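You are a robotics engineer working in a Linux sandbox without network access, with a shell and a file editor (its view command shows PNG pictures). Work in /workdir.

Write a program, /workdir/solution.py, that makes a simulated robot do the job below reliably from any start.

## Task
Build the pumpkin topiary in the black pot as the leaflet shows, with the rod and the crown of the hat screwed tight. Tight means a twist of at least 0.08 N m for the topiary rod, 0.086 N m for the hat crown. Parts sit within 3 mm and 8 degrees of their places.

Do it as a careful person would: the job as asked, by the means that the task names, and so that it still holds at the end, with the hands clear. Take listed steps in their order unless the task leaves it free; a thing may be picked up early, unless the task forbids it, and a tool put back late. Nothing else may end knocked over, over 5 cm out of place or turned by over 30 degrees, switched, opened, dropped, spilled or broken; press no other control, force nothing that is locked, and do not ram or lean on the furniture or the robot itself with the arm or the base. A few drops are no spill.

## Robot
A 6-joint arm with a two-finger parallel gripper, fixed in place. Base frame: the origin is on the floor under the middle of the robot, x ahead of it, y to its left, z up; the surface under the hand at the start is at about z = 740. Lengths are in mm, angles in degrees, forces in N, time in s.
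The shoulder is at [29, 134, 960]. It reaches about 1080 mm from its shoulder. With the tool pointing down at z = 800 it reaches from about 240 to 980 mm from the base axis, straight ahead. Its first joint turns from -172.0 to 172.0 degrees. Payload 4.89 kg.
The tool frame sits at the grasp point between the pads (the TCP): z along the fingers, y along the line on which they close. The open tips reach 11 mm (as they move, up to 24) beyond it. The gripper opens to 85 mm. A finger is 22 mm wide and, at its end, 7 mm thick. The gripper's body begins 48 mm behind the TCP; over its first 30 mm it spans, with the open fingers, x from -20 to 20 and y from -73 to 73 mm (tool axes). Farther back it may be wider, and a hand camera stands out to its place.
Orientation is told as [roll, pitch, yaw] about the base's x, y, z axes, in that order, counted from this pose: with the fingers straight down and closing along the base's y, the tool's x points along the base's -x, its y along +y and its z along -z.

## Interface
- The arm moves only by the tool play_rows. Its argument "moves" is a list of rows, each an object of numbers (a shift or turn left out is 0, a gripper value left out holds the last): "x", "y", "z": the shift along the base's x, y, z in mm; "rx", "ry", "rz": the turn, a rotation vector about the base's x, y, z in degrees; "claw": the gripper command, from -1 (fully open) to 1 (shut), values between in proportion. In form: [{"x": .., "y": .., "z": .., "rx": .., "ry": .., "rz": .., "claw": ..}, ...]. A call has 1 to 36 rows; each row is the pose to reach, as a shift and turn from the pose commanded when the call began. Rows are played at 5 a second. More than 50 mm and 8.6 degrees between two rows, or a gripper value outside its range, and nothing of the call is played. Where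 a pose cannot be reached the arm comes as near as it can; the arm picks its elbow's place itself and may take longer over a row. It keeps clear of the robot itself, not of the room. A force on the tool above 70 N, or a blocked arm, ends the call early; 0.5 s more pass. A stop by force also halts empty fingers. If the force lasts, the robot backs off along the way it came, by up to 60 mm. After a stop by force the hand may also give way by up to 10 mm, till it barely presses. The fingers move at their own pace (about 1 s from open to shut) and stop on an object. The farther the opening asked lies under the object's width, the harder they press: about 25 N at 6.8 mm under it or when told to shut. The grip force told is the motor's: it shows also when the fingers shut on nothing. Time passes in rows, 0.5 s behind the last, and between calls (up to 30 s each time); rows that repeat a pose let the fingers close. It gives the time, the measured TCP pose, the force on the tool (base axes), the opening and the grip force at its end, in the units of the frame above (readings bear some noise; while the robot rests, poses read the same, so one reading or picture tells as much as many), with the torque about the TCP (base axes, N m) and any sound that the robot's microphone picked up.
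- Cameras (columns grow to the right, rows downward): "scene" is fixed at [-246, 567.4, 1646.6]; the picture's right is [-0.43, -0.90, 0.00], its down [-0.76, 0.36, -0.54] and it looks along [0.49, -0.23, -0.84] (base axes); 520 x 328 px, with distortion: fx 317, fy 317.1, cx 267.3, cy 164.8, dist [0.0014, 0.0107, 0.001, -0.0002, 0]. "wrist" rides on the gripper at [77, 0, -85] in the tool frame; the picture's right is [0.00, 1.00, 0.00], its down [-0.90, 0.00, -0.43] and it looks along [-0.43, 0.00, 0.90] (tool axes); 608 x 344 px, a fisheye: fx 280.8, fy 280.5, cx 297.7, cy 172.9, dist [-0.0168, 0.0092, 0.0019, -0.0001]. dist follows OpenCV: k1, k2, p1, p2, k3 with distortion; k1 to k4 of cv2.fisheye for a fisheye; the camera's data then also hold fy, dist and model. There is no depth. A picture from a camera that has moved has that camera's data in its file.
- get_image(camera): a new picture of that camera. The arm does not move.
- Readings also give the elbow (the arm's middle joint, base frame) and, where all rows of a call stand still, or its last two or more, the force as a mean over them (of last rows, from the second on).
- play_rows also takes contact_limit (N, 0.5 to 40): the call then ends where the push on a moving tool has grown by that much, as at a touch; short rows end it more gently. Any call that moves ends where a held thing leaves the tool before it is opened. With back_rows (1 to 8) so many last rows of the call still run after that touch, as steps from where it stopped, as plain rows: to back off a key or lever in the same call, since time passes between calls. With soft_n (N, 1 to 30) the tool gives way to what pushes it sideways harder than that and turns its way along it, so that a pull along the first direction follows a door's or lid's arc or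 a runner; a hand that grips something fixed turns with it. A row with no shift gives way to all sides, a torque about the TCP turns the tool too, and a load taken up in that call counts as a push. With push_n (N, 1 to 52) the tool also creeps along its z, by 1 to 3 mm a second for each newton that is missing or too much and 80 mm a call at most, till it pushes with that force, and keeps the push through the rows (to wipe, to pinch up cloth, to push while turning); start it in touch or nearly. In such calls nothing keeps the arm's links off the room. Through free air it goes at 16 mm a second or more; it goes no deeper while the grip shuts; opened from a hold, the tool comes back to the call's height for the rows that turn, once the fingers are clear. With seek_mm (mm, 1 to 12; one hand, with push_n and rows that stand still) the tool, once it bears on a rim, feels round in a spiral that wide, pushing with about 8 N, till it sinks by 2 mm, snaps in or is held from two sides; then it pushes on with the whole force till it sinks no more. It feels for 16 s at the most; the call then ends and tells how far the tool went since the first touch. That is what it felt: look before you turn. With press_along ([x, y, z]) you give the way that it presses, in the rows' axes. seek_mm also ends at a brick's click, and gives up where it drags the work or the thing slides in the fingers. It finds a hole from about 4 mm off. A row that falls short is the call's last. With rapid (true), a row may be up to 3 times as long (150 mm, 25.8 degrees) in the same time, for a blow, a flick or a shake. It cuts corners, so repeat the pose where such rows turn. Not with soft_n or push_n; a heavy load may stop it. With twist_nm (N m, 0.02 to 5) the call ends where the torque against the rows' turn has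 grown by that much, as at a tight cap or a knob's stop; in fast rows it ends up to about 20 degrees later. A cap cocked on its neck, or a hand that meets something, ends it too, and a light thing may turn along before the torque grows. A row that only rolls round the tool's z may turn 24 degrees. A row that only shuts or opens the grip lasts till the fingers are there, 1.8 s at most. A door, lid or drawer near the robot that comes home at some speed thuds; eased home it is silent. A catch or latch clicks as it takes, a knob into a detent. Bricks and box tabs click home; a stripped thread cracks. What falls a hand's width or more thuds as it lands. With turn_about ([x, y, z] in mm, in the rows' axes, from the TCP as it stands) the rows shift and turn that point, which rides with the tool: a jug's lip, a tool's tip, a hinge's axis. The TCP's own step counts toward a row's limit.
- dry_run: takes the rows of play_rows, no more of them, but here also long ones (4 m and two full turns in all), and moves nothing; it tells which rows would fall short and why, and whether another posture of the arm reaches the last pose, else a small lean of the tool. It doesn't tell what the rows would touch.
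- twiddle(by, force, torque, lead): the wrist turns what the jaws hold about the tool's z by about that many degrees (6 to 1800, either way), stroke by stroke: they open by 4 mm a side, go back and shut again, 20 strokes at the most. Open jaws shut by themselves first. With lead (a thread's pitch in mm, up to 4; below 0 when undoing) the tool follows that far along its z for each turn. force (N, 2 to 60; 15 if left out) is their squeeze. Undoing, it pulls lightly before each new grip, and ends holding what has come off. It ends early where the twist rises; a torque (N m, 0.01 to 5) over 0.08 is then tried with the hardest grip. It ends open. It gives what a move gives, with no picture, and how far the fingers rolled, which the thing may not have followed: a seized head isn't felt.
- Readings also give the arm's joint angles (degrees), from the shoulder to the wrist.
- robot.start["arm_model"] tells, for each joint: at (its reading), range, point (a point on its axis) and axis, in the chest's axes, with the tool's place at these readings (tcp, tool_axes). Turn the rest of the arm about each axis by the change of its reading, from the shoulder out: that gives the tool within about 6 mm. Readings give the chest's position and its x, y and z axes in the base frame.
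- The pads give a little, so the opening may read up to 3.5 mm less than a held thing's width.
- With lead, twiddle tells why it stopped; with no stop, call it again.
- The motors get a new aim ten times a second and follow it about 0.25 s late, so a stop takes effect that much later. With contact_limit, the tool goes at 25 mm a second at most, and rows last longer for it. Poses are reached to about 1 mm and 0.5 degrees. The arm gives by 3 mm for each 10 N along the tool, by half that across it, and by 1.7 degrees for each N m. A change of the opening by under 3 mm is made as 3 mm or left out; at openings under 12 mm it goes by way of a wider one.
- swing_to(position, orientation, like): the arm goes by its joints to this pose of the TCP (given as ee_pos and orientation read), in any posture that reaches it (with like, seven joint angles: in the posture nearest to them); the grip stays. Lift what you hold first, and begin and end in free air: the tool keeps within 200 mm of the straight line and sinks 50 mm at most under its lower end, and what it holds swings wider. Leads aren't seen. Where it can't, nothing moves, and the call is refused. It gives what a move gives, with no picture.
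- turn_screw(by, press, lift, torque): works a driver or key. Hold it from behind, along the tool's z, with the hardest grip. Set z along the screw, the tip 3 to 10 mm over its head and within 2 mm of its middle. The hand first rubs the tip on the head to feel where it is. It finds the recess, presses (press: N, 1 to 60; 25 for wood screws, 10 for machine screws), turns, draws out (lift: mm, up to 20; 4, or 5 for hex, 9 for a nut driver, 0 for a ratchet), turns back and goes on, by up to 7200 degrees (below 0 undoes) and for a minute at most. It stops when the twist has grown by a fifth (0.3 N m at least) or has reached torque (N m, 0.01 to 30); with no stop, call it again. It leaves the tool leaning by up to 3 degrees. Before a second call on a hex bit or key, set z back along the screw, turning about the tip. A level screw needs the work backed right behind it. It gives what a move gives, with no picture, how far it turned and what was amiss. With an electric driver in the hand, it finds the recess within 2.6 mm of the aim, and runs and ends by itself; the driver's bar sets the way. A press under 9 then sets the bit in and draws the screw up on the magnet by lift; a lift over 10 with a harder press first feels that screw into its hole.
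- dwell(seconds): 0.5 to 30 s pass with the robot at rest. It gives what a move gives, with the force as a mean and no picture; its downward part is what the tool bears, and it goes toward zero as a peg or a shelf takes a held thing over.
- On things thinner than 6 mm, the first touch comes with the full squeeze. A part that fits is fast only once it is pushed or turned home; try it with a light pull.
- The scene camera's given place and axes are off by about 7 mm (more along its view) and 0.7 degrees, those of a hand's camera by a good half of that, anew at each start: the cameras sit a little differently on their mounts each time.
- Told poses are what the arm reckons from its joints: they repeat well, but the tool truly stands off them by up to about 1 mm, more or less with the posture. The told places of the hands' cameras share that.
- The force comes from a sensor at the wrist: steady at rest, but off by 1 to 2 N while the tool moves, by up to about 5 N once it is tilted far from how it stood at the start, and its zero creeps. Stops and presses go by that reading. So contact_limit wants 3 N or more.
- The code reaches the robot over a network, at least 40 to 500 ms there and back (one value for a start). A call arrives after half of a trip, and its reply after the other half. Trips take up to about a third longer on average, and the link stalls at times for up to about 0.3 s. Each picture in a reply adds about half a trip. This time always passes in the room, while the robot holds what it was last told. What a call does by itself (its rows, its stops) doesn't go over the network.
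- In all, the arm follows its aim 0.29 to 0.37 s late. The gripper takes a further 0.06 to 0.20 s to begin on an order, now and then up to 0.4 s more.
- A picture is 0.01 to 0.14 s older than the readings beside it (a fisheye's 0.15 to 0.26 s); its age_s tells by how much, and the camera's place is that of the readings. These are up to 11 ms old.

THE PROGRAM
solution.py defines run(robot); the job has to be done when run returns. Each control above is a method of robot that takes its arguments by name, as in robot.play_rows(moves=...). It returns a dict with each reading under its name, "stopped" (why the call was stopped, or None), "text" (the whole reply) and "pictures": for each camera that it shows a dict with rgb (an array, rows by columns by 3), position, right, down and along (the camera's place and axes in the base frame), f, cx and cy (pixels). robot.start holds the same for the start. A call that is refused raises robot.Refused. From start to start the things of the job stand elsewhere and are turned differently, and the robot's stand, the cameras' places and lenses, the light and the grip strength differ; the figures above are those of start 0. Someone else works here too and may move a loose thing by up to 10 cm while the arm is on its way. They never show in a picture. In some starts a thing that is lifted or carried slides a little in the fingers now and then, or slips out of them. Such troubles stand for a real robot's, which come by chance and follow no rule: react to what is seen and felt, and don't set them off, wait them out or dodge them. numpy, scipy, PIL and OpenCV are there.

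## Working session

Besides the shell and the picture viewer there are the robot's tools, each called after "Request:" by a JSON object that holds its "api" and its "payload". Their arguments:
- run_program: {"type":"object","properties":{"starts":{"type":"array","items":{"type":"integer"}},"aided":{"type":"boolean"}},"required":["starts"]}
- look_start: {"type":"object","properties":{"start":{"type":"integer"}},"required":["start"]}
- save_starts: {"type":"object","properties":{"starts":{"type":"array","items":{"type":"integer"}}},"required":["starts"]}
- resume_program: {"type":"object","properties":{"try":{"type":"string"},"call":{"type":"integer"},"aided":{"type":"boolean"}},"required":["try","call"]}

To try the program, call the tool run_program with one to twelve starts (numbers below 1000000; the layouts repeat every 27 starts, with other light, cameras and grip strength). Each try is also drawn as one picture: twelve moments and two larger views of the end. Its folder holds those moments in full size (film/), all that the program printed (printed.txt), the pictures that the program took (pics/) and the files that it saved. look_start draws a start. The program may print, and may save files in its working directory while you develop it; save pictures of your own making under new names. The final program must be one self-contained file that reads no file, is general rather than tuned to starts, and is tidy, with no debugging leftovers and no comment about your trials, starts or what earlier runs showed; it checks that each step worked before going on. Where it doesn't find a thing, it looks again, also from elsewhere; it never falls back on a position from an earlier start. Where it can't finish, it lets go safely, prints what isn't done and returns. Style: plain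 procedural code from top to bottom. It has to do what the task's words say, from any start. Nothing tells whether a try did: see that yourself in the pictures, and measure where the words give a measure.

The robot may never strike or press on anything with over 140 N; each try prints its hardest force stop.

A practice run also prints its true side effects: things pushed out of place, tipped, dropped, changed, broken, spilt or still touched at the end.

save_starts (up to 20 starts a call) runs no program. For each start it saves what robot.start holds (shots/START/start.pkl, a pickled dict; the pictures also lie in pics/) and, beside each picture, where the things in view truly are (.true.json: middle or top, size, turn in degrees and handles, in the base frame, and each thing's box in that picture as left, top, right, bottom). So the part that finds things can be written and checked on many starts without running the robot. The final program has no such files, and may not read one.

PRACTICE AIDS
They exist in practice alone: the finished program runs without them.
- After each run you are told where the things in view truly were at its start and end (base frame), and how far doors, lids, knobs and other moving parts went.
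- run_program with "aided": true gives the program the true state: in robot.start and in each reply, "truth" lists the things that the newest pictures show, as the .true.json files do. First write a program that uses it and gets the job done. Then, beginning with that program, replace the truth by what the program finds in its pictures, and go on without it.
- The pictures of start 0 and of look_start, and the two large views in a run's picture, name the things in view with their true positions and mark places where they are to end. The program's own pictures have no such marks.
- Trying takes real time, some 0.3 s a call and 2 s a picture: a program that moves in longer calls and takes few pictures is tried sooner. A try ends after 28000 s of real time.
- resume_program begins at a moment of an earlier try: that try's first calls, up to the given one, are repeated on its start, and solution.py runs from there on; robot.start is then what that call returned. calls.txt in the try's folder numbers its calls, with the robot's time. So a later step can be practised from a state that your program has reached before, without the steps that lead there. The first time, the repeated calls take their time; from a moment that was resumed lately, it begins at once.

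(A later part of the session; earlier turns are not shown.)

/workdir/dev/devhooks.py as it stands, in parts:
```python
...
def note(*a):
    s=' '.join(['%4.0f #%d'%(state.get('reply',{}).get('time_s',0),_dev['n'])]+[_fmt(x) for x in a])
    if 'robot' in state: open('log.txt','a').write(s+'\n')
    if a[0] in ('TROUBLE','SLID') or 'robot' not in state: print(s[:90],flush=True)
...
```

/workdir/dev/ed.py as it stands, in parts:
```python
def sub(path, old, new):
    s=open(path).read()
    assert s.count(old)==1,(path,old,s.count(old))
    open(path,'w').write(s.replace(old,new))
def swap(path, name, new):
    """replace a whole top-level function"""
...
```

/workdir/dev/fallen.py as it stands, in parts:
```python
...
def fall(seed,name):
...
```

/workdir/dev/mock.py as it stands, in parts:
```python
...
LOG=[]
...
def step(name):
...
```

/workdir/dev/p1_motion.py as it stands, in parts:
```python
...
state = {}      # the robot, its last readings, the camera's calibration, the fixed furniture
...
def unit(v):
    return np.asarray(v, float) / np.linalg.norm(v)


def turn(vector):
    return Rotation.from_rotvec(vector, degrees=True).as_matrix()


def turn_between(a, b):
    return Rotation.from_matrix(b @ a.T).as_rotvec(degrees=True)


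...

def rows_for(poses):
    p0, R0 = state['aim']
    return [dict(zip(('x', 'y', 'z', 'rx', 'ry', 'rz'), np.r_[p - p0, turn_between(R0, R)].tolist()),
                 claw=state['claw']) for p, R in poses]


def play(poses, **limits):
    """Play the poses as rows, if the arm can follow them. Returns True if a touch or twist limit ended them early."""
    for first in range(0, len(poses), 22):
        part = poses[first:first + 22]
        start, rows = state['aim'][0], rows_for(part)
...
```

```bash
cd /workdir; sed -n 301,700p dev/p5_task.py
```

```text
    for p, R in options:
        if route(state['aim'], (p + rise * UP, R), state['width'], state['load']):
            travel(p + rise * UP, R)
            return p, R
    raise Trouble('no clear way with the %s' % state['load']['name'])


def free_spots():
    """Level places between the pot and the boards' corners with the most room round them, best first."""
    corners = [np.r_[board[:2], 0] + turn([0, 0, board[2]]) @ np.r_[(BOARD_HALF - 30) * signs, 0]
               for board in state['boards'] for signs in itertools.product((1, -1), repeat=2)]
    hull = cv2.convexHull(np.array(corners + [things['pot']['pos']], np.float32)[:, :2].copy())
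    options, chosen = [], []
    for xy in level_grid(things['pot']['pos'], 500, 15).reshape(-1, 2):
        if cv2.pointPolygonTest(hull, tuple(xy), False) > 0 and 400 < np.linalg.norm(xy - ARM_BASE[:2]) < 780:
            floor = np.r_[xy, support_under(xy)]
            room = min(np.linalg.norm(t['pos'][:2] - xy) - max(SIZE[t['kind']][0], 30) for t in things.values())
            if room > 35 and (support_under(floor + circle(42, 0, count=12)) == floor[2]).all():
                options.append((min(room, 110) - np.linalg.norm(xy - state['p'][:2]) / 15, floor))
    for _, floor in sorted(options, key=lambda option: -option[0]):
        if all(np.linalg.norm(floor - other) > 50 for other in chosen):
            chosen.append(floor)
    return chosen


def layings(load):
    """Tool poses that set a held part down on a free spot, each with the pose in which the part will then rest.

    It is set upright if it can stand so, else laid down: as it was taken or, if it stood, leaning far over.
    """
    axes, radius = load['taken'], SIZE[load['kind']][0]
    if can_stand(load):
        axes = hand(0, load['lean'])
    elif load['kind'] in ('pick', 'rod') and (axes @ load['axis'])[2] > 0.5:
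        axes = hand(0, load['lean'] + (68 if load['lean'] <= 0 else -68))
    axis = axes @ load['axis']
    foot = min((points @ frame_along(axis)[2]).min() for points, _ in SHAPES[load['kind']])
    for floor in free_spots()[:8]:
        inward = bearing(ARM_BASE - floor) - bearing(axis if abs(axis[2]) < 0.7 else axes[:, 0])
        for offset in (0, 35, -35, 70, -70, 110, -110, 180):
            R = turn([0, 0, inward + offset]) @ axes
            p = floor + (3 - foot) * UP - R @ load['pos']
            lying = R @ load['axis'] if load['kind'] != 'rod' else heading(bearing(R @ load['axis']))
            bed = floor + (radius + 12) * UP + np.linspace(-0.55, 0.55, 12)[:, None] * SIZE[load['kind']][1] * lying * [1, 1, 0]
            if (clearances([(p, R)], min(load['width'] + 10, FULL_OPEN))[0] > 0.5 and distance(bed).min() > radius + 11
                    and route(state['aim'], (p + 45 * UP, R), state['width'], load)):
                yield p, R, {'kind': load['kind'], 'pos': floor + (radius if load['kind'] == 'rod' else -foot) * UP, 'axis': lying}


def set_aside():
    """Put the held part down, if possible where it can then be taken straight to its seat, or else be set upright."""
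    name, options = state['load']['name'], []
    for p, R, resting in itertools.islice(layings(state['load']), 30):
        things[name] = resting
        options.append((2 if direct_grasp(name, SEATS[name]) else 1 if standing_grasp(name) else 0, p, R, resting))
        del things[name]
        if options[-1][0] == 2:
            break
    if not options:
        raise Trouble('no place to put down the %s' % name)
    _, p, R, resting = max(options, key=lambda option: option[0])
    travel(p + 45 * UP, R)
    go(p - 12 * UP, step=3, contact_limit=4)
    let_go(60)
    things[name] = resting


# ---------------------------------------------------------------- putting parts on

# How far off the middle a part may be, how deep it then gets, how far off it still slips in, and the push for that.
ENTRY = {'ring': ([0, 3.8, 4.3], [17.3, 12.4, 0], 1.0, 4), 'pick': ([0, 2.2, 3.0], [4.6, 2.5, 0], 2.2, 10)}


def feel_in(entry, p, R, rise):
    """Feel a held part into its hole, or onto the rod; they should meet at a rise above the tool's last pose.

    Each touch tells by its depth how far off the middle it was; the next try goes to the likeliest middle.
    Returns how much lower than thought the part hangs in the fingers.
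    """
    misses, depths, catch, push = ENTRY[entry]
    top, through, early = p + rise * UP, min(depths[0] + 1.8, rise - 1.5), 0.0
    grid, sags = level_grid((0, 0), 9, 0.25), np.arange(-10, 10.1, 0.25)
    belief = (1 + (grid ** 2).sum(2) / 4)[..., None] ** -2.0 * (1 + sags ** 2 / 3) ** -1.5
    for _ in range(16):
        chance = cv2.GaussianBlur(belief.sum(2), (0, 0), 2.5 * catch)
        aim = top + np.r_[grid[np.unravel_index(np.argmax(chance), chance.shape)], early]
        go(aim + 7 * UP, R, step=8, settle=2)
        go(aim - (through + 3) * UP, step=2.2, settle=0, contact_limit=push)
        depth = top[2] - state['p'][2]
        if depth + early > through:
            note('in at', state['p'] - top)  #DEV
            return early
        note('touch', aim - top, state['p'] - top, state['reply']['contact_force'])  #DEV
        miss = np.linalg.norm(grid - (state['p'] - top)[:2], axis=2)[..., None]
        error = depth - np.interp(miss, misses, depths) - sags
        belief *= (0.03 + ramp(miss, catch - 0.5, catch + 0.4)) * (0.03 + np.exp(-(error / 0.8) ** 2))
        early = max(early, -depth)
        go(np.r_[state['aim'][0][:2], top[2] + early + 7], step=8, settle=0)
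    raise Trouble('the %s does not find its way in' % state['load']['name'])


def felt():
    """The force on the tool and the torque about the held part's middle, with the arm at rest."""
    reply = state['robot'].dwell(seconds=0.6)
    force = np.array(reply['contact_force'])
    return np.array([force, reply['wrist_torque'] - np.cross(state['R'] @ state['load']['pos'] / 1000, force)])


def slide_home(height, drop):
    """Lower the held part till it bears with the TCP near a height; where it jams, give way to what is felt."""
    for tries in range(9):
        if not go(np.r_[state['aim'][0][:2], height - 12], step=5, contact_limit=7):
            raise Trouble('the %s meets no seat' % state['load']['name'])
        above = state['p'][2] - height
        note('slid to %.1f' % above, state['reply']['contact_force'])  #DEV
        if above < drop + 2 + tries:
            return
        pressed = felt()
        shift(3 * UP)
        force, torque = (pressed - felt()) * [1, 1, 0]
        swing = turn(2.5 * (above > 15) * torque / max(np.linalg.norm(torque), 0.15))
        p, R = state['aim']
        offset = R @ state['load']['pos']
        go(p + offset - swing @ offset + force / max(np.linalg.norm(force), 1.5) + UP, swing @ R)
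    raise Trouble('the %s jams on its way down' % state['load']['name'])


def twist(centre, step, rows, **limits):
    """Turn the hand clockwise about a centre, pressing enough to keep the pot still. True if a limit ended it."""
    p, R = state['aim']
    swings = [turn([0, 0, -step * max(0, row)]) for row in range(-1, rows + 1)]
    return play([(centre + swing @ (p - centre), swing @ R) for swing in swings],
                push_n=6, press_along=[0, 0, -1], **limits)


def start_thread(p, R):
    """Press the held part lightly onto its thread and turn it till a light pull no longer lifts it."""
    rows = room_to_turn(p, R, state['load'])
    for offset in [np.zeros(3)] + [4 * heading(angle) for angle in range(0, 360, 72)]:
        travel(p + offset + 16 * UP, R)
        touched = go(p + offset - 12 * UP, step=2, contact_limit=4)
        note('thread touch', touched, rows, state['p'] - p)  #DEV
        if not touched or state['p'][2] > p[2] + 10:
            break
        for _ in range(2):
            twist(things['pot']['pos'] + offset, 7.5, rows // 2)
        note('turned', state['p'] - p, state['reply']['contact_force'])  #DEV
        if shift(8 * UP, step=1.5, contact_limit=4):
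            note('holds', state['p'] - p, state['reply']['contact_force'])  #DEV
            return
    raise Trouble('the thread of the %s does not take' % state['load']['name'])


def grip_anew(p, width):
    """Open the fingers, wind the wrist back and grip the screwed part again."""
    set_jaws(width + 12)
    go(p)
    R = state['aim'][1]
    back = joints_for(p, R)[5] + 150
    level = hand(bearing(-R[:, 0]))
    play([(p, turn([0, 0, back * f]) @ level) for f in np.r_[np.linspace(0, 1, 16), 1, 1]])
    set_jaws(0)
    if abs(state['width'] - width) > 4:
        raise Trouble('the fingers do not find the part that is to be screwed')


def screw_tight(name):
    """Turn a part whose thread has taken, grip by grip, till the twist at the wrist passes TIGHT."""
    thing = things[name]
    width, foot = HOLDS[thing['kind']][0], SCREW_GRIPS[thing['kind']]
    p = thing['pos'] + (foot + tip_reach(width)) * UP
    if np.linalg.norm(state['p'] - p) > 25:
        yaws = sorted(range(0, 360, 30), key=lambda yaw: not posture_ok(joints_for(p + HOVER * UP, hand(yaw))))
        travel(p + HOVER * UP, hand(yaws[0]))
        if go(p, step=5, contact_limit=7):
            raise Trouble('the fingers met something beside the %s' % name)
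    for _ in range(14):
        grip_anew(p, width)
        bears = twist(p, 7.5, 20, twist_nm=0.05) or twist(p, 7.5, 20, twist_nm=0.05)
        note('stroke', bears, state['p'] - p, state['reply']['joint angles'][-1], state['reply']['wrist_torque'][2], dev_screw(name))  #DEV
        if bears:
            grip_anew(p, width)
            if twist(p, 1.5, 20, twist_nm=TIGHT):
                note('tight', state['reply']['joint angles'][-1], state['reply']['wrist_torque'][2], dev_screw(name))  #DEV
                twist(p, 1.5, 3)
                note('nudged', state['reply']['joint angles'][-1], state['reply']['wrist_torque'][2], dev_screw(name))  #DEV
                thing['tight'] = True
                let_go(70)
                return
    raise Trouble('the %s does not get tight' % name)


def pot_is_there(view):
    """Whether a view over the held part leaves no doubt that the topiary stands where it stood."""
    pot, load = things['pot'], state['load']
    hidden = cover(np.zeros(view['rgb'].shape[:2], np.uint8), view, state['p'] + state['R'] @ load['pos']
                   + SHAPES[load['kind']][0][0] @ frame_along(state['R'] @ load['axis']).T, 1)
    view = dict(view, hidden=cv2.dilate(hidden, np.ones((9, 9))))
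    if len(outline(topiary_shape(), pot['pos'], pot['frame'], view)[0]) < 30:
        return True
    pos, _, share = fit(topiary_shape(), pot['pos'], pot['frame'], [view], [2, 2, FIXED, FIXED, FIXED, 2], (6, 4, 2))
    note('over pot %.2f' % share, pos - pot['pos'], len(outline(topiary_shape(), pot['pos'], pot['frame'], view)[0]))  #DEV
    return share > 0.25 and np.linalg.norm(pos - pot['pos']) < 4


def put_on(seat, wary):
    """Carry the held part to the topiary and bring it to its seat; if wary, only when it is seen to be held well."""
    load = state['load']
    kind, name = load['kind'], load['name']
    rise, drop = way_in(kind)
    p, R = carry_to(seatings(load, seat, 1.0), rise + 20)
    view, held = snapshot(), load['pos']
    if check_hold(view) < (0.4 if kind == 'rod' else 0.2) and wary:
        raise Trouble('the %s has shifted in the fingers' % name)
    if not pot_is_there(view):
        measure_topiary()
        held = None
    if load['pos'] is not held:
        p, R = carry_to(seatings(load, seat, 1.0), rise + 20)
    if kind in SCREWED:
        start_thread(p + rise * UP, R)
        state['load'] = None
        things[name] = {'kind': kind, 'pos': things['pot']['pos'] + seat, 'axis': UP, 'seat': seat}
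        if abs(load['lean']) > 5:
            let_go(70)
    else:
        slide_home(p[2] + feel_in('pick' if kind == 'pick' else 'ring', p, R, rise), drop)
        let_go(rise + 30)


# ---------------------------------------------------------------- the job

def draw_up():
    """Draw the hand straight up, clear of everything; a held part that does not come along is let go."""
    p, R = state['aim']
    for height in state['table'] + np.array([345, 300, 220, 150, 90]):
        if height > p[2] and posture_ok(joints_for(np.r_[p[:2], height], R), leeway=2):
            near_pot = np.linalg.norm((p - things['pot']['pos'])[:2]) < 90 if 'pot' in things else False
            if state['load'] and not near_pot:
                return
            if state['load'] and go(np.r_[p[:2], height], step=5, contact_limit=4):
                let_go(1)
            go(np.r_[p[:2], height], step=10)
            return


def recover():
    """After a trouble, get the hand clear and empty."""
    take_readings(state['robot'].dwell(seconds=1))
    if not holds_part():
        state['load'] = None
        set_jaws(min(max(state['width'], FULL_OPEN * (1 - state['claw']) / 2) + 10, FULL_OPEN))
    draw_up()
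    if state['load'] and state['load'].pop('fresh', False):
        set_aside()
    elif state['load']:
        go(np.r_[state['p'][:2], state['table']], step=5, contact_limit=4)
        let_go(60)
        draw_up()
    set_jaws(FULL_OPEN)


def fetch(name, seat):
    """Take a part in a grasp that lets it go to its seat, if need be after moving it to where that can be done."""
    for _ in range(6):
        locate(name)
        grasp = direct_grasp(name, seat)
        if grasp:
            take(name, grasp)
            return
        grasp = standing_grasp(name) or any_grasp(name)
        if grasp:
            take(name, grasp)
            set_aside()
        else:
            nudge(name)
    raise Trouble('the %s offers no good grasp' % name)


def confirm(name, kind, seat):
    """Look whether a part is in its seat, and if so count it to the topiary."""
    if not is_seated(kind, seat, measure_topiary()):
        return False
    things[name] = dict(things.get(name, {}), kind=kind, axis=UP, seat=np.array(seat, float))
    set_topiary(things['pot']['pos'], things['pot']['frame'])
    return True


def do_step(name, kind, seat, attempt):
    """One attempt at a step of the leaflet; after a failed one, nothing that was seen before is relied on."""
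    afresh = attempt > 0 or not state['calibrated']
    if afresh and state['brought'] == name and kind not in SCREWED and confirm(name, kind, seat):
        return
    if afresh:
        survey(name)
        if not state['calibrated']:
            calibrate_closely()
    if 'seat' not in things.get(name, {}):
        fetch(name, seat)
        state['brought'] = name
        put_on(SEATS[name], wary=attempt < 2)
    elif afresh:
        measure_topiary()
    if kind in SCREWED:
        screw_tight(name)
    if not confirm(name, kind, seat):
        raise Trouble('the %s is not in its seat' % name)


def give_up():
    """Put down what is held and get the hand clear, as far as that can be done."""
    for _ in range(3):
        try:
            return recover()
        except (Trouble, state['robot'].Refused) as trouble:
            print('While letting go:', trouble)


def run(robot):
    things.clear()
    state.clear()
    state.update({'robot': robot, 'claw': -1.0, 'load': None, 'table': 740.0, 'boards': [], 'leaflet': None,
                  'leaflet share': 0.0, 'calibrated': False, 'brought': None, 'blocked': [], 'first survey': [],
                  'mount': (np.zeros(3), np.eye(3), 1.0), 'grey': np.array([0.0, 0.08, 4.9])})
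    take_readings(robot.start)
    go(np.r_[state['p'][:2], state['table'] + 360])
    for number, (name, kind, seat) in enumerate(STEPS):
        for attempt in range(7):
            try:
                if attempt:
                    recover()
                do_step(name, kind, seat, attempt)
                note('DONE', name)  #DEV
                break
            except (Trouble, robot.Refused) as trouble:
                note('TROUBLE', str(trouble))  #DEV
        else:
            give_up()
            print('Not done: ' + ', '.join(step[0] for step in STEPS[number:]))
            return
    draw_up()
    print('The topiary is built.')
```

```bash
cd /workdir; cat dev/devhooks.py dev/build.py dev/fallen.py dev/mock.py dev/lg.sh dev/ed.py; ls runs | tail -20
```

```text
import time as _time
_NAMES={'pot':'topiary pot','collar':'leaf collar','large':'large bored','bead':'spacer bead','medium':'medium bored','small':'small bored','brim':'hat brim','pick':'candy corn','rod':'topiary rod','crown':'hat crown','board':'board','leaflet':'leaflet'}
_dev={'n':0,'truth':{}, 't0':_time.time()}
def _fmt(x):
    if isinstance(x,np.ndarray): return '['+' '.join('%.1f'%v for v in x.ravel())+']'
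    if isinstance(x,(list,tuple)): return '('+' '.join(_fmt(v) for v in x)+')'
    if isinstance(x,(float,np.floating)): return '%.2f'%x
    return str(x)
def note(*a):
    s=' '.join(['%4.0f #%d'%(state.get('reply',{}).get('time_s',0),_dev['n'])]+[_fmt(x) for x in a])
    if 'robot' in state: open('log.txt','a').write(s+'\n')
    if a[0] in ('TROUBLE','SLID') or 'robot' not in state: print(s[:90],flush=True)
def dev_shot(reply):
    _dev['n']+=1
    T=reply.get('truth') or []
    for n in {t['name'] for t in T}:
        new=[t for t in T if t['name']==n]; old=_dev['truth'].get(n,[])
        if len(new)==1 and ('pick' in n or 'bead' in n) and old:
            new=new+sorted(old,key=lambda t:-np.linalg.norm(np.subtract(t['centre'],new[0]['centre'])))[:1]
        _dev['truth'][n]=new
def dev_true(kind,pos):
    c=[t for n,l in _dev['truth'].items() if _NAMES[kind] in n for t in l]
    return min(c,key=lambda t:np.linalg.norm(np.array(t['centre'][:2])-pos[:2])) if c else None
def dev_err(kind,pos):
    t=dev_true(kind,pos)
    if t is None: return ''
    if kind in('board','leaflet'): return 'err'+_fmt(np.r_[pos[:2]-t['centre'][:2],(pos[2]-t['yaw']+90)%180-90])
    return 'err'+_fmt(pos-t['centre'])+'t%d'%t['tilt']

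def dev_screw(name):
    if not state['robot'].start.get('truth'): return ''
    T={t['name']:t for t in state['robot'].get_image(camera='scene')['truth']}
    try:
        a,b=T['topiary pot'],T['topiary rod' if name=='rod' else 'hat crown']
        return 'pot',a['centre'][:2],a['yaw'],'z',b['centre'][2],'rel',(b['yaw']-a['yaw'])%360
    except KeyError: return 'hidden'
def dev_next(kind,seat,views):
    i=[s[2] for s in STEPS].index(seat)
    if i+1<len(STEPS):
        _,k,s=STEPS[i+1]
        pos,frame,share=fit(SHAPES[k],things['pot']['pos']+things['pot']['frame']@s,np.eye(3),views,[1,1,3,2,2,FIXED],(5,3,2,2))
        note('absent',k,share,colour_match(k,pos,frame,views))

def dev_hand(kind,pos,R):
    t=dev_true(kind,pos)
    return '' if t is None else 'true'+_fmt(R.T@(t['centre']-pos))+'t%d'%t['tilt']
def dev_dump():
    import pickle
    pickle.dump((things,{k:state[k] for k in ('boards','leaflet','table')}),open('world.pkl','wb'))

DEV_DROPS=[]
_travel=travel
def travel(p,R):
    load=state['load']
    if load and load['name'] in DEV_DROPS:
        DEV_DROPS.remove(load['name'])
        rng=np.random.default_rng(int(abs(state['p']*10).sum()))
        poses=haul(state['aim'],(p,R))
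        k=int(rng.uniform(0,0.85)*len(poses))
        if k>8: play(poses[:k-6]); poses=poses[k-6:]; k=6
        rows=rows_for(poses[:k+4])
        for r in rows[k:]: r['claw']=max(-1,1-2*(state['width']+10)/85)
        take_readings(state['robot'].play_rows(moves=rows)); play([state['aim']]*2)
        note('DROPPED',load['name'],poses[k][0])
        set_jaws(0)
        raise Trouble('test drop')
    _travel(p,R)
import sys
parts=['p1_motion.py','p2_fit.py','p3_find.py','p4_look.py','p5_task.py']
text=''.join(open('/workdir/dev/'+p).read() for p in parts)
if len(sys.argv)>1 and sys.argv[1]=='final':
    text=''.join(l for l in text.splitlines(True) if not l.rstrip().endswith('#DEV'))
else:
    text+=open('/workdir/dev/devhooks.py').read().replace('DEV_DROPS=[]','DEV_DROPS=%r'%sys.argv[1:])
compile(text,'solution.py','exec')
open('/workdir/solution.py','w').write(text)
print(len(text.splitlines()),'lines')
"""planner completeness for fallen parts: fallen.py seed count names..."""
__name__='x'
exec(open('/workdir/dev/mock.py').read())
def travel(p,R):
    poses=route(state['aim'],(p,R),state['width'],state['load'])
    if poses is None: raise Trouble('no clear way for the arm')
    play(poses)
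runs=sorted({r.split('_')[1]:r for r in sorted(os.path.basename(os.path.dirname(f)) for f in glob.glob('/workdir/runs/03*/world.pkl')+glob.glob('/workdir/runs/022*/world.pkl'))}.values())
def fall(seed,name):
    rng=np.random.default_rng(seed); run=runs[rng.integers(len(runs))]; world(run)
    for n,kind,_ in STEPS:
        if n==name: break
        seat(n)
    things.pop(name,None); pot=things['pot']['pos']; az=bearing(pot-ARM_BASE)
    r,L=SIZE[kind]
    while True:
        xy=pot+rng.uniform(-120,200)*heading(az)+rng.normal(0,170)*heading(az+90)
        a=rng.uniform(0,360); floor=np.r_[xy[:2],support_under(xy)]
        if floor[2]>800: continue
        if kind=='pick': ax=direction(a,104); pos=floor+(8.8+2.4)*UP
        elif kind=='crown': ax,pos=(direction(a,102),floor+13*UP) if rng.random()<0.8 else (UP,floor+29*UP)
        elif kind=='rod': ax=heading(a); pos=floor+7*UP
        elif L>r and rng.random()<0.6: ax=heading(a); pos=floor+(r-1)*UP
        else: ax=UP; pos=floor+L/2*UP
        pts=np.vstack([s[0] for s in SHAPES[kind]]+([np.linspace(solid((7,-88))[0],solid((7,80))[0],12).reshape(-1,3)] if kind=='rod' else []))@frame_along(ax).T+pos
        pts=pts[pts[:,2]>floor[2]+3]
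        if distance(pts).min()>-1 and (support_under(pos+circle(8,0,count=6))==floor[2]).all(): break
    things[name]={'kind':kind,'pos':pos,'axis':ax}
    return run,pos-pot,az,ax
if len(sys.argv)>3:
  for name in sys.argv[3:]:
    ok=0; takes=[]; t0=time.time()
    for seed in range(int(sys.argv[1]),int(sys.argv[1])+int(sys.argv[2])):
        run,off,az,ax=fall(seed,name); LOG.clear()
        try: step(name); ok+=1; takes.append(''.join(l[0] for l in LOG if l[0] in 'tn'))
        except Trouble as e: print(name,seed,run,'ahead %.0f left %.0f z %.0f dir %.0f t%.0f'%(off@heading(az),off@heading(az+90),off[2]+40,(bearing(ax)-az+180)%360-180,tilt_of(ax)),e,[l[:44] for l in LOG],flush=True)
    print(name,ok,' '.join(takes),'%.0fs'%(time.time()-t0),flush=True)
"""Planner mock: no robot, ideal moves."""
exec(open('/workdir/dev/env.py').read())
import copy
LOG=[]
def note(*a): LOG.append(' '.join(_fmt(x) for x in a))
def play(poses,**limits):
    state['aim']=poses[-1]; state['p'],state['R']=poses[-1]; state['rows']=state.get('rows',0)+len(poses); return False
def set_jaws(w): state['width']=w
def take(name,grasp):
    p,R,opening,load=grasp
    travel(p+HOVER*load['back'],R); go(p,R)
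    state['load']=dict(load,name=name,taken=R,fresh=True); state['width']=load['width']
    note('take',name,'lean',load.get('lean'),'slant %.0f'%tilt_of(-R[:,2]),'w',load['width'],opening)
    del things[name]; shift(load['lift'])
def locate(name):
    t=things[name]
    vs=viewpoints(t['pos'],4,[name]); n=0
    for p,R in vs:
        if route(state['aim'],(p,R),state['width'],state['load']): travel(p,R); n+=1
    if n<3: note('few views',name,n)
    if n<2: raise Trouble('too few views')
_go=go
def go(p,R=None,step=20.0,settle=1,**limits):
    if limits and step==3 and state['load']: p=p+9*UP
    return _go(p,R,step,settle)
def world(run):
    fresh()
    t,s=pickle.load(open(f'/workdir/runs/{run}/world.pkl','rb'))
    things.update(t); state.update(s); state.update(blocked=[],calibrated=True)
    az=bearing(things['pot']['pos']-ARM_BASE)
    play([(np.r_[ARM_BASE[:2],1100]+600*heading(az),hand(az))])
def seat(name):
    kind=dict((s[0],s[1]) for s in STEPS)[name]
    things[name]={'kind':kind,'axis':UP,'seat':SEATS[name]}; set_topiary(things['pot']['pos'],things['pot']['frame'])
def step(name):
    fetch(name,SEATS[name]); load=state['load']
    rise,drop=way_in(load['kind'])
    p,R=carry_to(seatings(load,SEATS[name],1.0),rise+20)
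    go(p); let_go(70 if load['kind'] in SCREWED else rise+30); seat(name)
    target=things['pot']['pos']+(160 if 'seat' in things.get('rod',{}) else POT_TOP)*UP; n=0
    for p,R in viewpoints(target,3,on_topiary()):
        if route(state['aim'],(p,R),state['width'],None): travel(p,R); n+=1
    if n<2: raise Trouble('too few topiary views')
if __name__=='__main__':
    for run in sys.argv[1:]:
        world(run); LOG.clear(); t0=time.time()
        for name,kind,_ in STEPS:
            if name not in things: print(run,'missing',name); seat(name); continue
            try: step(name)
            except Trouble as e:
                print(run,name,'TROUBLE',e,LOG[-1:]); state['load']=None; state['width']=85; seat(name); shift(100*UP)
        print(run,'takes',sum(l.startswith('take') for l in LOG),[l for l in LOG if 'few' in l],'%.0fs'%(time.time()-t0))
#!/bin/bash
# lg.sh run from to
awk -v a=$2 -v b=$3 '$1>=a && $1<=b' /workdir/runs/$1/log.txt | grep -v -E "^ *[0-9]+ #[0-9]+ (small|brim|crown|bead|medium|collar|board|find_pot|large|absent|calibrate|leaflet|topiary) " | cut -c1-150
def sub(path, old, new):
    s=open(path).read()
    assert s.count(old)==1,(path,old,s.count(old))
    open(path,'w').write(s.replace(old,new))
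def swap(path, name, new):
    """replace a whole top-level function"""
    import re
    s=open(path).read()
    m=re.search(r'^def %s\(.*?(?=^\S|\Z)'%name+'',s[s.index('def %s('%name):],re.S|re.M) if False else None
    i=s.index('def %s('%name)
    j=s.find('\n\n\n',i)
    j=len(s) if j<0 else j+1
    tail=s[j:]
    if not new: tail=tail[2:]
    open(path,'w').write(s[:i]+new+tail)
030_start11
030_start12
030_start13
030_start14
030_start16
030_start17
030_start18
030_start19
031_start19
032_start12
033_start0
033_start2
033_start20
033_start21
033_start5
033_start9
034_start20
035_start20
036_start20
037_start0
```

```bash
cd /workdir; cp -r dev dev_bak4; python3 - <<'E'
import sys; sys.path.insert(0,'dev')
from ed import *
sub('dev/p5_task.py',"""            except (Trouble, robot.Refused) as trouble:
                note('TROUBLE', str(trouble))  #DEV
""","""            except Exception as trouble:
                dev_trouble(trouble)  #DEV
                print('While putting on the %s: %s' % (name, trouble))
""")
sub('dev/p5_task.py',"""        except (Trouble, state['robot'].Refused) as trouble:
            print('While letting go:', trouble)""","""        except Exception as trouble:
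            print('While letting go:', trouble)""")
open('dev/devhooks.py','a').write('''
def dev_trouble(e):
    import traceback
    note('trouble', str(e))
    if not isinstance(e,Trouble): print('EXC',traceback.format_exc()[-900:])
''')
E
python3 dev/build.py
cat > /tmp/cr.py <<'E'
import sys
sys.argv=['x']
exec(open('/workdir/dev/fallen.py').read())
import cProfile,pstats
for seed in range(4):
    t0=time.time(); run,off,az,ax=fall(seed,'hat crown'); LOG.clear()
    try: step('hat crown'); r='ok'
    except Trouble as e: r=str(e)
    print(seed,run,r,[l[:40] for l in LOG],'%.0fs'%(time.time()-t0),flush=True)
E
timeout 400 python3 /tmp/cr.py
```

```text
1821 lines
0 033_start21 ok ['take hat crown lean 0 slant 0 w 32.00 46'] 3s
1 030_start14 ok ['take hat crown lean -80 slant 22 w 32.00', 'take hat crown lean 64 slant 38 w 32.00 ', 'take hat crown lean 0 slant 0 w 32.00 46'] 51s
2 033_start20 ok ['nudge hat crown [1.0 0.0 0.0] 20.00', 'nudge hat crown [0.7 0.7 0.0] 20.00', 'nudge hat crown [0.7 0.7 0.0] 20.00', 'take hat crown lean -72 slant 38 w 32.00', 'take hat crown lean 64 slant 38 w 32.00 ', 'take hat crown lean 0 slant 0 w 32.00 46'] 26s
3 033_start20 ok ['nudge hat crown [-0.5 0.9 0.0] 20.00', 'take hat crown lean 64 slant 38 w 32.00 ', 'take hat crown lean 0 slant 0 w 32.00 46'] 7s
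```

```bash
cd /workdir; nohup nice -n 19 python3 dev/fallen.py 0 40 'hat crown' 'second bead' > /tmp/fallen_crown.txt 2>&1 &
echo started
```

```text
started
```

Request:
{"api": "run_program", "payload": {"starts": [17,19,22,23,24,25,26], "aided": true}}

```text
start 17: the program ran to its end; ended at 875 s after 586 calls; force stops 0; side effects: none; picture: runs/038_start17/film.png
truly, at the start (base frame, mm): topiary pot middle [270.0, 381.0, 780.0], turned 49.0 degrees; leaf collar middle [300.0, 723.0, 745.0], turned 179.0 degrees; large bored pumpkin middle [119.0, 718.0, 763.0], turned -154.0 degrees; spacer bead middle [61.0, 652.0, 749.0], turned -73.0 degrees; medium bored pumpkin middle [86.0, 427.0, 772.0], turned 63.0 degrees; spacer bead middle [216.0, 420.0, 749.0], turned -73.0 degrees; small bored pumpkin middle [494.0, 212.0, 783.0], turned -43.0 degrees; hat brim middle [107.0, 566.0, 757.0], turned 40.0 degrees; candy corn pick middle [635.0, 114.0, 751.0], turned -50.0 degrees; candy corn pick middle [512.0, 85.0, 776.0], turned -43.0 degrees; topiary rod middle [618.0, 205.0, 841.0], turned -43.0 degrees; hat crown middle [435.0, 150.0, 795.0], turned -43.0 degrees; topiary leaflet middle [597.0, 570.0, 873.0], turned -47.0 degrees; topiary parts board middle [141.0, 552.0, 746.0], turned -45.0 degrees
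truly, at the end (base frame, mm): topiary pot middle [270.0, 381.0, 780.0], turned 49.0 degrees; leaf collar middle [300.0, 723.0, 745.0], turned 179.0 degrees; large bored pumpkin middle [119.0, 718.0, 763.0], turned -154.0 degrees; spacer bead middle [61.0, 652.0, 749.0], turned -73.0 degrees; medium bored pumpkin middle [86.0, 427.0, 772.0], turned 63.0 degrees; spacer bead middle [216.0, 420.0, 749.0], turned -73.0 degrees; small bored pumpkin middle [494.0, 212.0, 783.0], turned -43.0 degrees; hat brim middle [107.0, 566.0, 757.0], turned 40.0 degrees; candy corn pick middle [239.0, 346.0, 830.0], turned -114.0 degrees; candy corn pick middle [301.0, 416.0, 830.0], turned 9.0 degrees; topiary rod middle [270.0, 381.0, 915.0], turned -73.0 degrees; hat crown middle [435.0, 150.0, 795.0], turned -43.0 degrees; topiary parts board middle [141.0, 552.0, 746.0], turned -45.0 degrees
While putting on the rod: the arm could not follow its way
While putting on the rod: the arm could not follow its way
While putting on the rod: the arm could not follow its way
While putting on the rod: the arm could not follow its way
While putting on the rod: the arm could not follow its way
While putting on the rod: the arm could not follow its way
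While putting on the rod: the arm could not follow its way
Not done: rod, leaf collar, large pumpkin, first bead, medium pumpkin, second bead, small pumpkin, hat brim, hat crown

start 19: the program ran to its end; ended at 1062 s after 586 calls; force stops 0; side effects: none; picture: runs/038_start19/film.png
truly, at the start (base frame, mm): topiary pot middle [372.0, 595.0, 780.0], turned 92.0 degrees; leaf collar middle [335.0, 746.0, 755.0], turned -135.0 degrees; large bored pumpkin middle [119.0, 803.0, 775.0], turned 56.0 degrees; spacer bead middle [-16.0, 738.0, 749.0], turned 22.0 degrees; medium bored pumpkin middle [57.0, 640.0, 765.0], turned -78.0 degrees; spacer bead middle [212.0, 694.0, 761.0], turned -45.0 degrees; small bored pumpkin middle [527.0, 380.0, 783.0], turned -45.0 degrees; hat brim middle [254.0, 827.0, 757.0], turned 109.0 degrees; candy corn pick middle [653.0, 279.0, 751.0], turned 145.0 degrees; candy corn pick middle [370.0, 387.0, 751.0], turned 56.0 degrees; topiary rod middle [651.0, 369.0, 841.0], turned -45.0 degrees; hat crown middle [467.0, 320.0, 795.0], turned -45.0 degrees; topiary fittings board middle [559.0, 347.0, 753.0], turned -45.0 degrees
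truly, at the end (base frame, mm): topiary pot middle [372.0, 595.0, 780.0], turned 92.0 degrees; leaf collar middle [335.0, 746.0, 755.0], turned -135.0 degrees; large bored pumpkin middle [119.0, 803.0, 775.0], turned 56.0 degrees; spacer bead middle [-16.0, 738.0, 749.0], turned 22.0 degrees; medium bored pumpkin middle [57.0, 640.0, 765.0], turned -78.0 degrees; spacer bead middle [212.0, 694.0, 761.0], turned -45.0 degrees; small bored pumpkin middle [527.0, 380.0, 783.0], turned -45.0 degrees; hat brim middle [254.0, 827.0, 757.0], turned 109.0 degrees; candy corn pick middle [371.0, 643.0, 830.0], turned -57.0 degrees; candy corn pick middle [374.0, 549.0, 830.0], turned 68.0 degrees; topiary rod middle [372.0, 596.0, 915.0], turned -71.0 degrees; hat crown middle [467.0, 320.0, 795.0], turned -45.0 degrees; topiary leaflet middle [585.0, 786.0, 873.0], turned -45.0 degrees; topiary parts board middle [177.0, 729.0, 746.0], turned -45.0 degrees
While putting on the rod: the arm could not follow its way
While putting on the rod: the arm could not follow its way
While putting on the rod: the arm could not follow its way
While putting on the rod: the arm could not follow its way
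While putting on the rod: the arm could not follow its way
While putting on the rod: the arm could not follow its way
While putting on the rod: the arm could not follow its way
Not done: rod, leaf collar, large pumpkin, first bead, medium pumpkin, second bead, small pumpkin, hat brim, hat crown

start 22: the program ran to its end; ended at 999 s after 618 calls; force stops 0; side effects: none; picture: runs/038_start22/film.png
truly, at the start (base frame, mm): topiary pot middle [392.0, 325.0, 780.0], turned 102.0 degrees; leaf collar middle [349.0, 543.0, 755.0], turned -62.0 degrees; large bored pumpkin middle [141.0, 607.0, 775.0], turned -9.0 degrees; spacer bead middle [219.0, 550.0, 761.0], turned 87.0 degrees; medium bored pumpkin middle [160.0, 429.0, 772.0], turned -66.0 degrees; spacer bead middle [296.0, 436.0, 749.0], turned 120.0 degrees; small bored pumpkin middle [566.0, 213.0, 783.0], turned -51.0 degrees; hat brim middle [190.0, 721.0, 744.0], turned 137.0 degrees; candy corn pick middle [629.0, 135.0, 776.0], turned -51.0 degrees; candy corn pick middle [567.0, 85.0, 776.0], turned -51.0 degrees; topiary rod middle [688.0, 189.0, 841.0], turned -51.0 degrees; hat crown middle [500.0, 160.0, 795.0], turned -51.0 degrees; topiary fittings board middle [595.0, 177.0, 753.0], turned -51.0 degrees
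truly, at the end (base frame, mm): topiary pot middle [392.0, 325.0, 780.0], turned 102.0 degrees; leaf collar middle [349.0, 543.0, 755.0], turned -62.0 degrees; large bored pumpkin middle [141.0, 607.0, 775.0], turned -9.0 degrees; spacer bead middle [219.0, 550.0, 761.0], turned 87.0 degrees; medium bored pumpkin middle [160.0, 429.0, 772.0], turned -66.0 degrees; spacer bead middle [296.0, 436.0, 749.0], turned 120.0 degrees; small bored pumpkin middle [566.0, 213.0, 783.0], turned -51.0 degrees; hat brim middle [190.0, 721.0, 744.0], turned 137.0 degrees; candy corn pick middle [402.0, 280.0, 830.0], turned -30.0 degrees; candy corn pick middle [383.0, 371.0, 830.0], turned -11.0 degrees; topiary rod middle [392.0, 325.0, 908.0], turned -104.0 degrees; hat crown middle [500.0, 160.0, 795.0], turned -51.0 degrees; topiary fittings board middle [595.0, 177.0, 753.0], turned -51.0 degrees; topiary leaflet middle [644.0, 587.0, 873.0], turned -41.0 degrees; topiary parts board middle [212.0, 552.0, 746.0], turned -45.0 degrees
While putting on the rod: the arm could not follow its way
While putting on the rod: the arm could not follow its way
While putting on the rod: the arm could not follow its way
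While putting on the rod: the arm could not follow its way
While putting on the rod: the arm could not follow its way
While putting on the rod: the arm could not follow its way
While putting on the rod: the arm could not follow its way
Not done: rod, leaf collar, large pumpkin, first bead, medium pumpkin, second bead, small pumpkin, hat brim, hat crown

start 23: the program ran to its end; ended at 1090 s after 664 calls; force stops 0; side effects: none; picture: runs/038_start23/film.png
truly, at the start (base frame, mm): topiary pot middle [561.0, 394.0, 780.0], turned 46.0 degrees; leaf collar middle [482.0, 659.0, 745.0], turned -1.0 degrees; large bored pumpkin middle [294.0, 652.0, 775.0], turned 161.0 degrees; spacer bead middle [265.0, 518.0, 761.0], turned -97.0 degrees; medium bored pumpkin middle [305.0, 434.0, 772.0], turned -173.0 degrees; spacer bead middle [378.0, 558.0, 761.0], turned -145.0 degrees; small bored pumpkin middle [671.0, 246.0, 783.0], turned -45.0 degrees; hat brim middle [362.0, 721.0, 756.0], turned 6.0 degrees; candy corn pick middle [818.0, 153.0, 752.0], turned 124.0 degrees; candy corn pick middle [613.0, 16.0, 751.0], turned 145.0 degrees; topiary rod middle [795.0, 236.0, 841.0], turned -45.0 degrees; hat crown middle [611.0, 186.0, 795.0], turned -45.0 degrees; topiary parts board middle [322.0, 578.0, 746.0], turned -43.0 degrees
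truly, at the end (base frame, mm): topiary pot middle [561.0, 393.0, 780.0], turned 46.0 degrees; leaf collar middle [482.0, 659.0, 745.0], turned -1.0 degrees; large bored pumpkin middle [294.0, 652.0, 775.0], turned 161.0 degrees; spacer bead middle [265.0, 518.0, 761.0], turned -97.0 degrees; medium bored pumpkin middle [305.0, 434.0, 772.0], turned -173.0 degrees; spacer bead middle [378.0, 558.0, 761.0], turned -145.0 degrees; small bored pumpkin middle [671.0, 246.0, 783.0], turned -45.0 degrees; hat brim middle [362.0, 721.0, 756.0], turned 6.0 degrees; candy corn pick middle [529.0, 360.0, 830.0], turned -176.0 degrees; candy corn pick middle [594.0, 427.0, 830.0], turned -28.0 degrees; topiary rod middle [561.0, 393.0, 908.0], turned -93.0 degrees; hat crown middle [611.0, 186.0, 795.0], turned -45.0 degrees; topiary leaflet middle [717.0, 650.0, 873.0], turned -46.0 degrees; topiary fittings board middle [703.0, 213.0, 753.0], turned -45.0 degrees
While putting on the rod: the arm could not follow its way
While putting on the rod: the arm could not follow its way
While putting on the rod: the arm could not follow its way
While putting on the rod: the arm could not follow its way
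While putting on the rod: the arm could not follow its way
While putting on the rod: the arm could not follow its way
While putting on the rod: the arm could not follow its way
Not done: rod, leaf collar, large pumpkin, first bead, medium pumpkin, second bead, small pumpkin, hat brim, hat crown

start 24: the program ran to its end; ended at 1466 s after 914 calls; force stops 0; side effects: none; picture: runs/038_start24/film.png
truly, at the start (base frame, mm): topiary pot middle [402.0, 454.0, 780.0], turned -9.0 degrees; leaf collar middle [302.0, 606.0, 757.0], turned -31.0 degrees; large bored pumpkin middle [25.0, 622.0, 763.0], turned -167.0 degrees; spacer bead middle [105.0, 572.0, 761.0], turned -112.0 degrees; medium bored pumpkin middle [65.0, 451.0, 766.0], turned 98.0 degrees; spacer bead middle [169.0, 456.0, 761.0], turned -9.0 degrees; small bored pumpkin middle [527.0, 238.0, 783.0], turned -45.0 degrees; hat brim middle [172.0, 767.0, 744.0], turned 147.0 degrees; candy corn pick middle [705.0, 180.0, 751.0], turned -27.0 degrees; candy corn pick middle [458.0, 28.0, 752.0], turned -35.0 degrees; topiary rod middle [651.0, 228.0, 841.0], turned -45.0 degrees; hat crown middle [467.0, 178.0, 795.0], turned -45.0 degrees; topiary fittings board middle [559.0, 206.0, 753.0], turned -45.0 degrees
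truly, at the end (base frame, mm): topiary pot middle [402.0, 454.0, 780.0], turned -9.0 degrees; leaf collar middle [302.0, 606.0, 757.0], turned -31.0 degrees; large bored pumpkin middle [25.0, 622.0, 763.0], turned -167.0 degrees; spacer bead middle [105.0, 572.0, 761.0], turned -112.0 degrees; medium bored pumpkin middle [65.0, 451.0, 766.0], turned 98.0 degrees; spacer bead middle [169.0, 456.0, 761.0], turned -9.0 degrees; small bored pumpkin middle [527.0, 238.0, 783.0], turned -45.0 degrees; hat brim middle [172.0, 767.0, 744.0], turned 147.0 degrees; candy corn pick middle [355.0, 461.0, 830.0], turned -16.0 degrees; candy corn pick middle [449.0, 446.0, 830.0], turned -113.0 degrees; topiary rod middle [402.0, 454.0, 915.0], turned -84.0 degrees; hat crown middle [467.0, 178.0, 795.0], turned -45.0 degrees; topiary leaflet middle [602.0, 622.0, 873.0], turned -49.0 degrees; topiary parts board middle [177.0, 587.0, 746.0], turned -45.0 degrees; topiary fittings board middle [559.0, 206.0, 753.0], turned -45.0 degrees
While putting on the first pick: stopped in row 14: the held thing left the tool; the commanded pose is now the measured one
While putting on the first pick: the fingers missed the first pick
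While putting on the first pick: stopped in row 18: the held thing left the tool; the commanded pose is now the measured one
While putting on the rod: the arm could not follow its way
While putting on the rod: the arm could not follow its way
While putting on the rod: the arm could not follow its way
While putting on the rod: the arm could not follow its way
While putting on the rod: the arm could not follow its way
While putting on the rod: the arm could not follow its way
While putting on the rod: the arm could not follow its way
Not done: rod, leaf collar, large pumpkin, first bead, medium pumpkin, second bead, small pumpkin, hat brim, hat crown

start 25: the program ran to its end; ended at 948 s after 583 calls; force stops 0; side effects: none; picture: runs/038_start25/film.png
truly, at the start (base frame, mm): topiary pot middle [340.0, 327.0, 780.0], turned -180.0 degrees; leaf collar middle [289.0, 584.0, 757.0], turned 109.0 degrees; large bored pumpkin middle [134.0, 569.0, 775.0], turned 139.0 degrees; spacer bead middle [25.0, 568.0, 761.0], turned 126.0 degrees; medium bored pumpkin middle [130.0, 474.0, 772.0], turned -45.0 degrees; spacer bead middle [205.0, 498.0, 761.0], turned -135.0 degrees; small bored pumpkin middle [534.0, 241.0, 783.0], turned -49.0 degrees; hat brim middle [184.0, 750.0, 751.0], turned -77.0 degrees; candy corn pick middle [633.0, 87.0, 751.0], turned 92.0 degrees; candy corn pick middle [395.0, 96.0, 751.0], turned -5.0 degrees; topiary rod middle [657.0, 221.0, 841.0], turned -49.0 degrees; hat crown middle [470.0, 186.0, 795.0], turned -49.0 degrees; topiary parts board middle [154.0, 569.0, 746.0], turned -45.0 degrees
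truly, at the end (base frame, mm): topiary pot middle [340.0, 327.0, 780.0], turned -180.0 degrees; leaf collar middle [289.0, 584.0, 757.0], turned 109.0 degrees; large bored pumpkin middle [134.0, 569.0, 775.0], turned 139.0 degrees; spacer bead middle [25.0, 568.0, 761.0], turned 126.0 degrees; medium bored pumpkin middle [130.0, 474.0, 772.0], turned -45.0 degrees; spacer bead middle [205.0, 498.0, 761.0], turned -135.0 degrees; small bored pumpkin middle [534.0, 241.0, 783.0], turned -49.0 degrees; hat brim middle [184.0, 750.0, 751.0], turned -77.0 degrees; candy corn pick middle [387.0, 328.0, 830.0], turned -10.0 degrees; candy corn pick middle [293.0, 327.0, 830.0], turned -85.0 degrees; topiary rod middle [340.0, 327.0, 915.0], turned -95.0 degrees; hat crown middle [470.0, 186.0, 795.0], turned -49.0 degrees; topiary fittings board middle [564.0, 206.0, 753.0], turned -49.0 degrees
While putting on the rod: the arm could not follow its way
While putting on the rod: the arm could not follow its way
While putting on the rod: the arm could not follow its way
While putting on the rod: the arm could not follow its way
While putting on the rod: the arm could not follow its way
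While putting on the rod: the arm could not follow its way
While putting on the rod: the arm could not follow its way
Not done: rod, leaf collar, large pumpkin, first bead, medium pumpkin, second bead, small pumpkin, hat brim, hat crown

start 26: the program ran to its end; ended at 875 s after 548 calls; force stops 0; side effects: none; picture: runs/038_start26/film.png
truly, at the start (base frame, mm): topiary pot middle [423.0, 500.0, 780.0], turned 146.0 degrees; leaf collar middle [352.0, 709.0, 757.0], turned -45.0 degrees; large bored pumpkin middle [128.0, 724.0, 763.0], turned -28.0 degrees; spacer bead middle [220.0, 668.0, 761.0], turned 8.0 degrees; medium bored pumpkin middle [251.0, 492.0, 764.0], turned 145.0 degrees; spacer bead middle [356.0, 606.0, 749.0], turned -76.0 degrees; small bored pumpkin middle [607.0, 294.0, 783.0], turned -40.0 degrees; hat brim middle [192.0, 591.0, 757.0], turned 142.0 degrees; candy corn pick middle [683.0, 230.0, 776.0], turned -40.0 degrees; candy corn pick middle [631.0, 169.0, 776.0], turned -40.0 degrees; topiary rod middle [731.0, 294.0, 841.0], turned -40.0 degrees; hat crown middle [552.0, 230.0, 795.0], turned -40.0 degrees; topiary fittings board middle [641.0, 264.0, 753.0], turned -40.0 degrees
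truly, at the end (base frame, mm): topiary pot middle [423.0, 500.0, 780.0], turned 146.0 degrees; leaf collar middle [352.0, 709.0, 757.0], turned -45.0 degrees; large bored pumpkin middle [128.0, 724.0, 763.0], turned -28.0 degrees; spacer bead middle [220.0, 668.0, 761.0], turned 8.0 degrees; medium bored pumpkin middle [251.0, 492.0, 764.0], turned 145.0 degrees; spacer bead middle [356.0, 606.0, 749.0], turned -76.0 degrees; small bored pumpkin middle [607.0, 294.0, 783.0], turned -40.0 degrees; hat brim middle [192.0, 591.0, 757.0], turned 142.0 degrees; candy corn pick middle [462.0, 473.0, 830.0], turned -12.0 degrees; candy corn pick middle [384.0, 526.0, 830.0], turned 1.0 degrees; topiary rod middle [423.0, 500.0, 915.0], turned -77.0 degrees; hat crown middle [552.0, 230.0, 795.0], turned -40.0 degrees; topiary leaflet middle [648.0, 718.0, 873.0], turned -44.0 degrees; topiary parts board middle [247.0, 658.0, 746.0], turned -45.0 degrees
While putting on the rod: the arm could not follow its way
While putting on the rod: the arm could not follow its way
While putting on the rod: the arm could not follow its way
While putting on the rod: the arm could not follow its way
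While putting on the rod: the arm could not follow its way
While putting on the rod: the arm could not follow its way
While putting on the rod: the arm could not follow its way
Not done: rod, leaf collar, large pumpkin, first bead, medium pumpkin, second bead, small pumpkin, hat brim, hat crown
```

```bash
cd /workdir; grep -B4 -A3 -m2 "fall short" runs/038_start17/log.txt | cut -c1-700; cat /tmp/fallen_crown.txt
```

```text
 388 #47 over pot 0.65 [-0.3 -0.1 0.0] 126
 393 #47 thread touch True 40 [-1.1 0.4 -1.1]
 403 #47 turned [-0.1 -0.7 -2.4] (-2.70 1.10 5.80)
 404 #47 holds [-0.4 -0.4 -2.4] (-1.80 0.90 0.80)
 407 #47 would fall short: row 10, 11, 12, 13, 14, 15, 16, 17, 18 (row 10: joint 6 at its end (1 is at the shoulder); short by 1.0 mm and 161.0 degrees; another posture of the arm reaches the last pose) (42.80 -6.00 0.00 120.50 114.70 89.70 167.00) [43.1 -5.8 120.3 114.5 90.0 -149.8]
 407 #47 trouble the arm could not follow its way
 454 #57 find_pot 0.62 0.73 [271.1 380.6 780.0]
 454 #57 board 0.85 0.74 [142.3 552.4 135.0 12.0] err[1.3 0.4 0.0]
--
 454 #57 crown (0.77 0.35) (err[1.3 -0.8 -0.3]t0)
 454 #57 bead (0.56 0.42) (err[0.6 -0.8 1.3]t0 err[0.3 -0.3 -1.2]t180)
 454 #57 medium (0.67 0.27 0.17) (err[1.0 -0.7 -1.1]t0)
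 477 #60 topiary 0.70 3 [-0.4 0.4 0.0] err[0.7 0.0 -0.0]t0
 486 #60 would fall short: row 15, 16, 17, 18 (row 15: joint 6 at its end (1 is at the shoulder); short by 1.0 mm and 47.0 degrees; another posture of the arm reaches the last pose) (43.00 -5.70 0.00 120.20 114.40 89.80 43.00) [43.2 -5.7 120.2 114.5 90.0 -149.9]
 486 #60 trouble the arm could not follow its way
 530 #70 find_pot 0.62 0.70 [270.9 380.6 780.0]
 530 #70 board 0.85 0.77 [527.2 180.3 136.7 26.0] err[1.2 0.3 -0.3]
hat crown 40 t ttt nnnttt ntt tt tttt t tt ttt tt tt ttt t ttt tt tt tt ttt ttt ttt tt t tt ttt tt ttt t t tt ttt ttt ttt tt nttt tt ttt tt tt t tt 741s
```

```bash
cd /workdir; python3 - <<'E'
import sys; sys.path.insert(0,'dev')
from ed import *
swap('dev/p1_motion.py','rows_for','''def rows_for(poses):
    """The poses as rows; their turns run on evenly past half a turn."""
    (p0, R0), swing, rows = state['aim'], np.zeros(3), []
    for p, R in poses:
        before, swing = swing, turn_between(R0, R)
        if np.linalg.norm(swing - before) > 180:
            swing -= 360 * unit(swing)
        rows.append(dict(zip(('x', 'y', 'z', 'rx', 'ry', 'rz'), np.r_[p - p0, swing].tolist()), claw=state['claw']))
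    return rows
''')
E
python3 dev/build.py; grep -n "dry_run" runs/038_start17/calls.txt | head -3; awk '$0 ~ /40[3-8]/' runs/038_start17/calls.txt | cut -c1-150 | head -20
```

```text
1826 lines
1:1 0.1 s dry_run
3:3 1.4 s dry_run
6:6 5.1 s dry_run
246 404.4 s play_rows
247 406.0 s play_rows
248 407.1 s play_rows
249 407.3 s dry_run
250 407.3 s dry_run
251 408.9 s dwell
403 619.3 s dry_run
404 622.5 s play_rows
405 622.6 s get_image
406 622.8 s dry_run
407 627.8 s play_rows
408 629.1 s play_rows
```

Request:
{"api": "run_program", "payload": {"starts": [17], "aided": true}}

```text
start 17: the program ran to its end; ended at 1466 s after 874 calls; force stops 0; side effects: none; picture: runs/039_start17/film.png
truly, at the start (base frame, mm): topiary pot middle [270.0, 381.0, 780.0], turned 49.0 degrees; leaf collar middle [300.0, 723.0, 745.0], turned 179.0 degrees; large bored pumpkin middle [119.0, 718.0, 763.0], turned -154.0 degrees; spacer bead middle [61.0, 652.0, 749.0], turned -73.0 degrees; medium bored pumpkin middle [86.0, 427.0, 772.0], turned 63.0 degrees; spacer bead middle [216.0, 420.0, 749.0], turned -73.0 degrees; small bored pumpkin middle [494.0, 212.0, 783.0], turned -43.0 degrees; hat brim middle [107.0, 566.0, 757.0], turned 40.0 degrees; candy corn pick middle [635.0, 114.0, 751.0], turned -50.0 degrees; candy corn pick middle [512.0, 85.0, 776.0], turned -43.0 degrees; topiary rod middle [618.0, 205.0, 841.0], turned -43.0 degrees; hat crown middle [435.0, 150.0, 795.0], turned -43.0 degrees; topiary leaflet middle [597.0, 570.0, 873.0], turned -47.0 degrees; topiary parts board middle [141.0, 552.0, 746.0], turned -45.0 degrees
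truly, at the end (base frame, mm): topiary pot middle [271.0, 380.0, 780.0], turned 48.0 degrees; leaf collar middle [271.0, 380.0, 825.0], turned 132.0 degrees; large bored pumpkin middle [271.0, 380.0, 853.0], turned 146.0 degrees; spacer bead middle [271.0, 380.0, 943.0], turned 171.0 degrees; medium bored pumpkin middle [270.0, 380.0, 914.0], turned 144.0 degrees; spacer bead middle [271.0, 380.0, 885.0], turned -175.0 degrees; small bored pumpkin middle [271.0, 381.0, 969.0], turned 1.0 degrees; hat brim middle [271.0, 381.0, 990.0], turned 4.0 degrees; candy corn pick middle [239.0, 346.0, 830.0], turned -115.0 degrees; candy corn pick middle [302.0, 415.0, 830.0], turned 13.0 degrees; hat crown middle [271.0, 380.0, 1024.0], turned -153.0 degrees; topiary parts board middle [141.0, 552.0, 746.0], turned -45.0 degrees; topiary leaflet middle [597.0, 570.0, 873.0], turned -47.0 degrees
While putting on the small pumpkin: the fingers missed the small pumpkin
The topiary is built.
```

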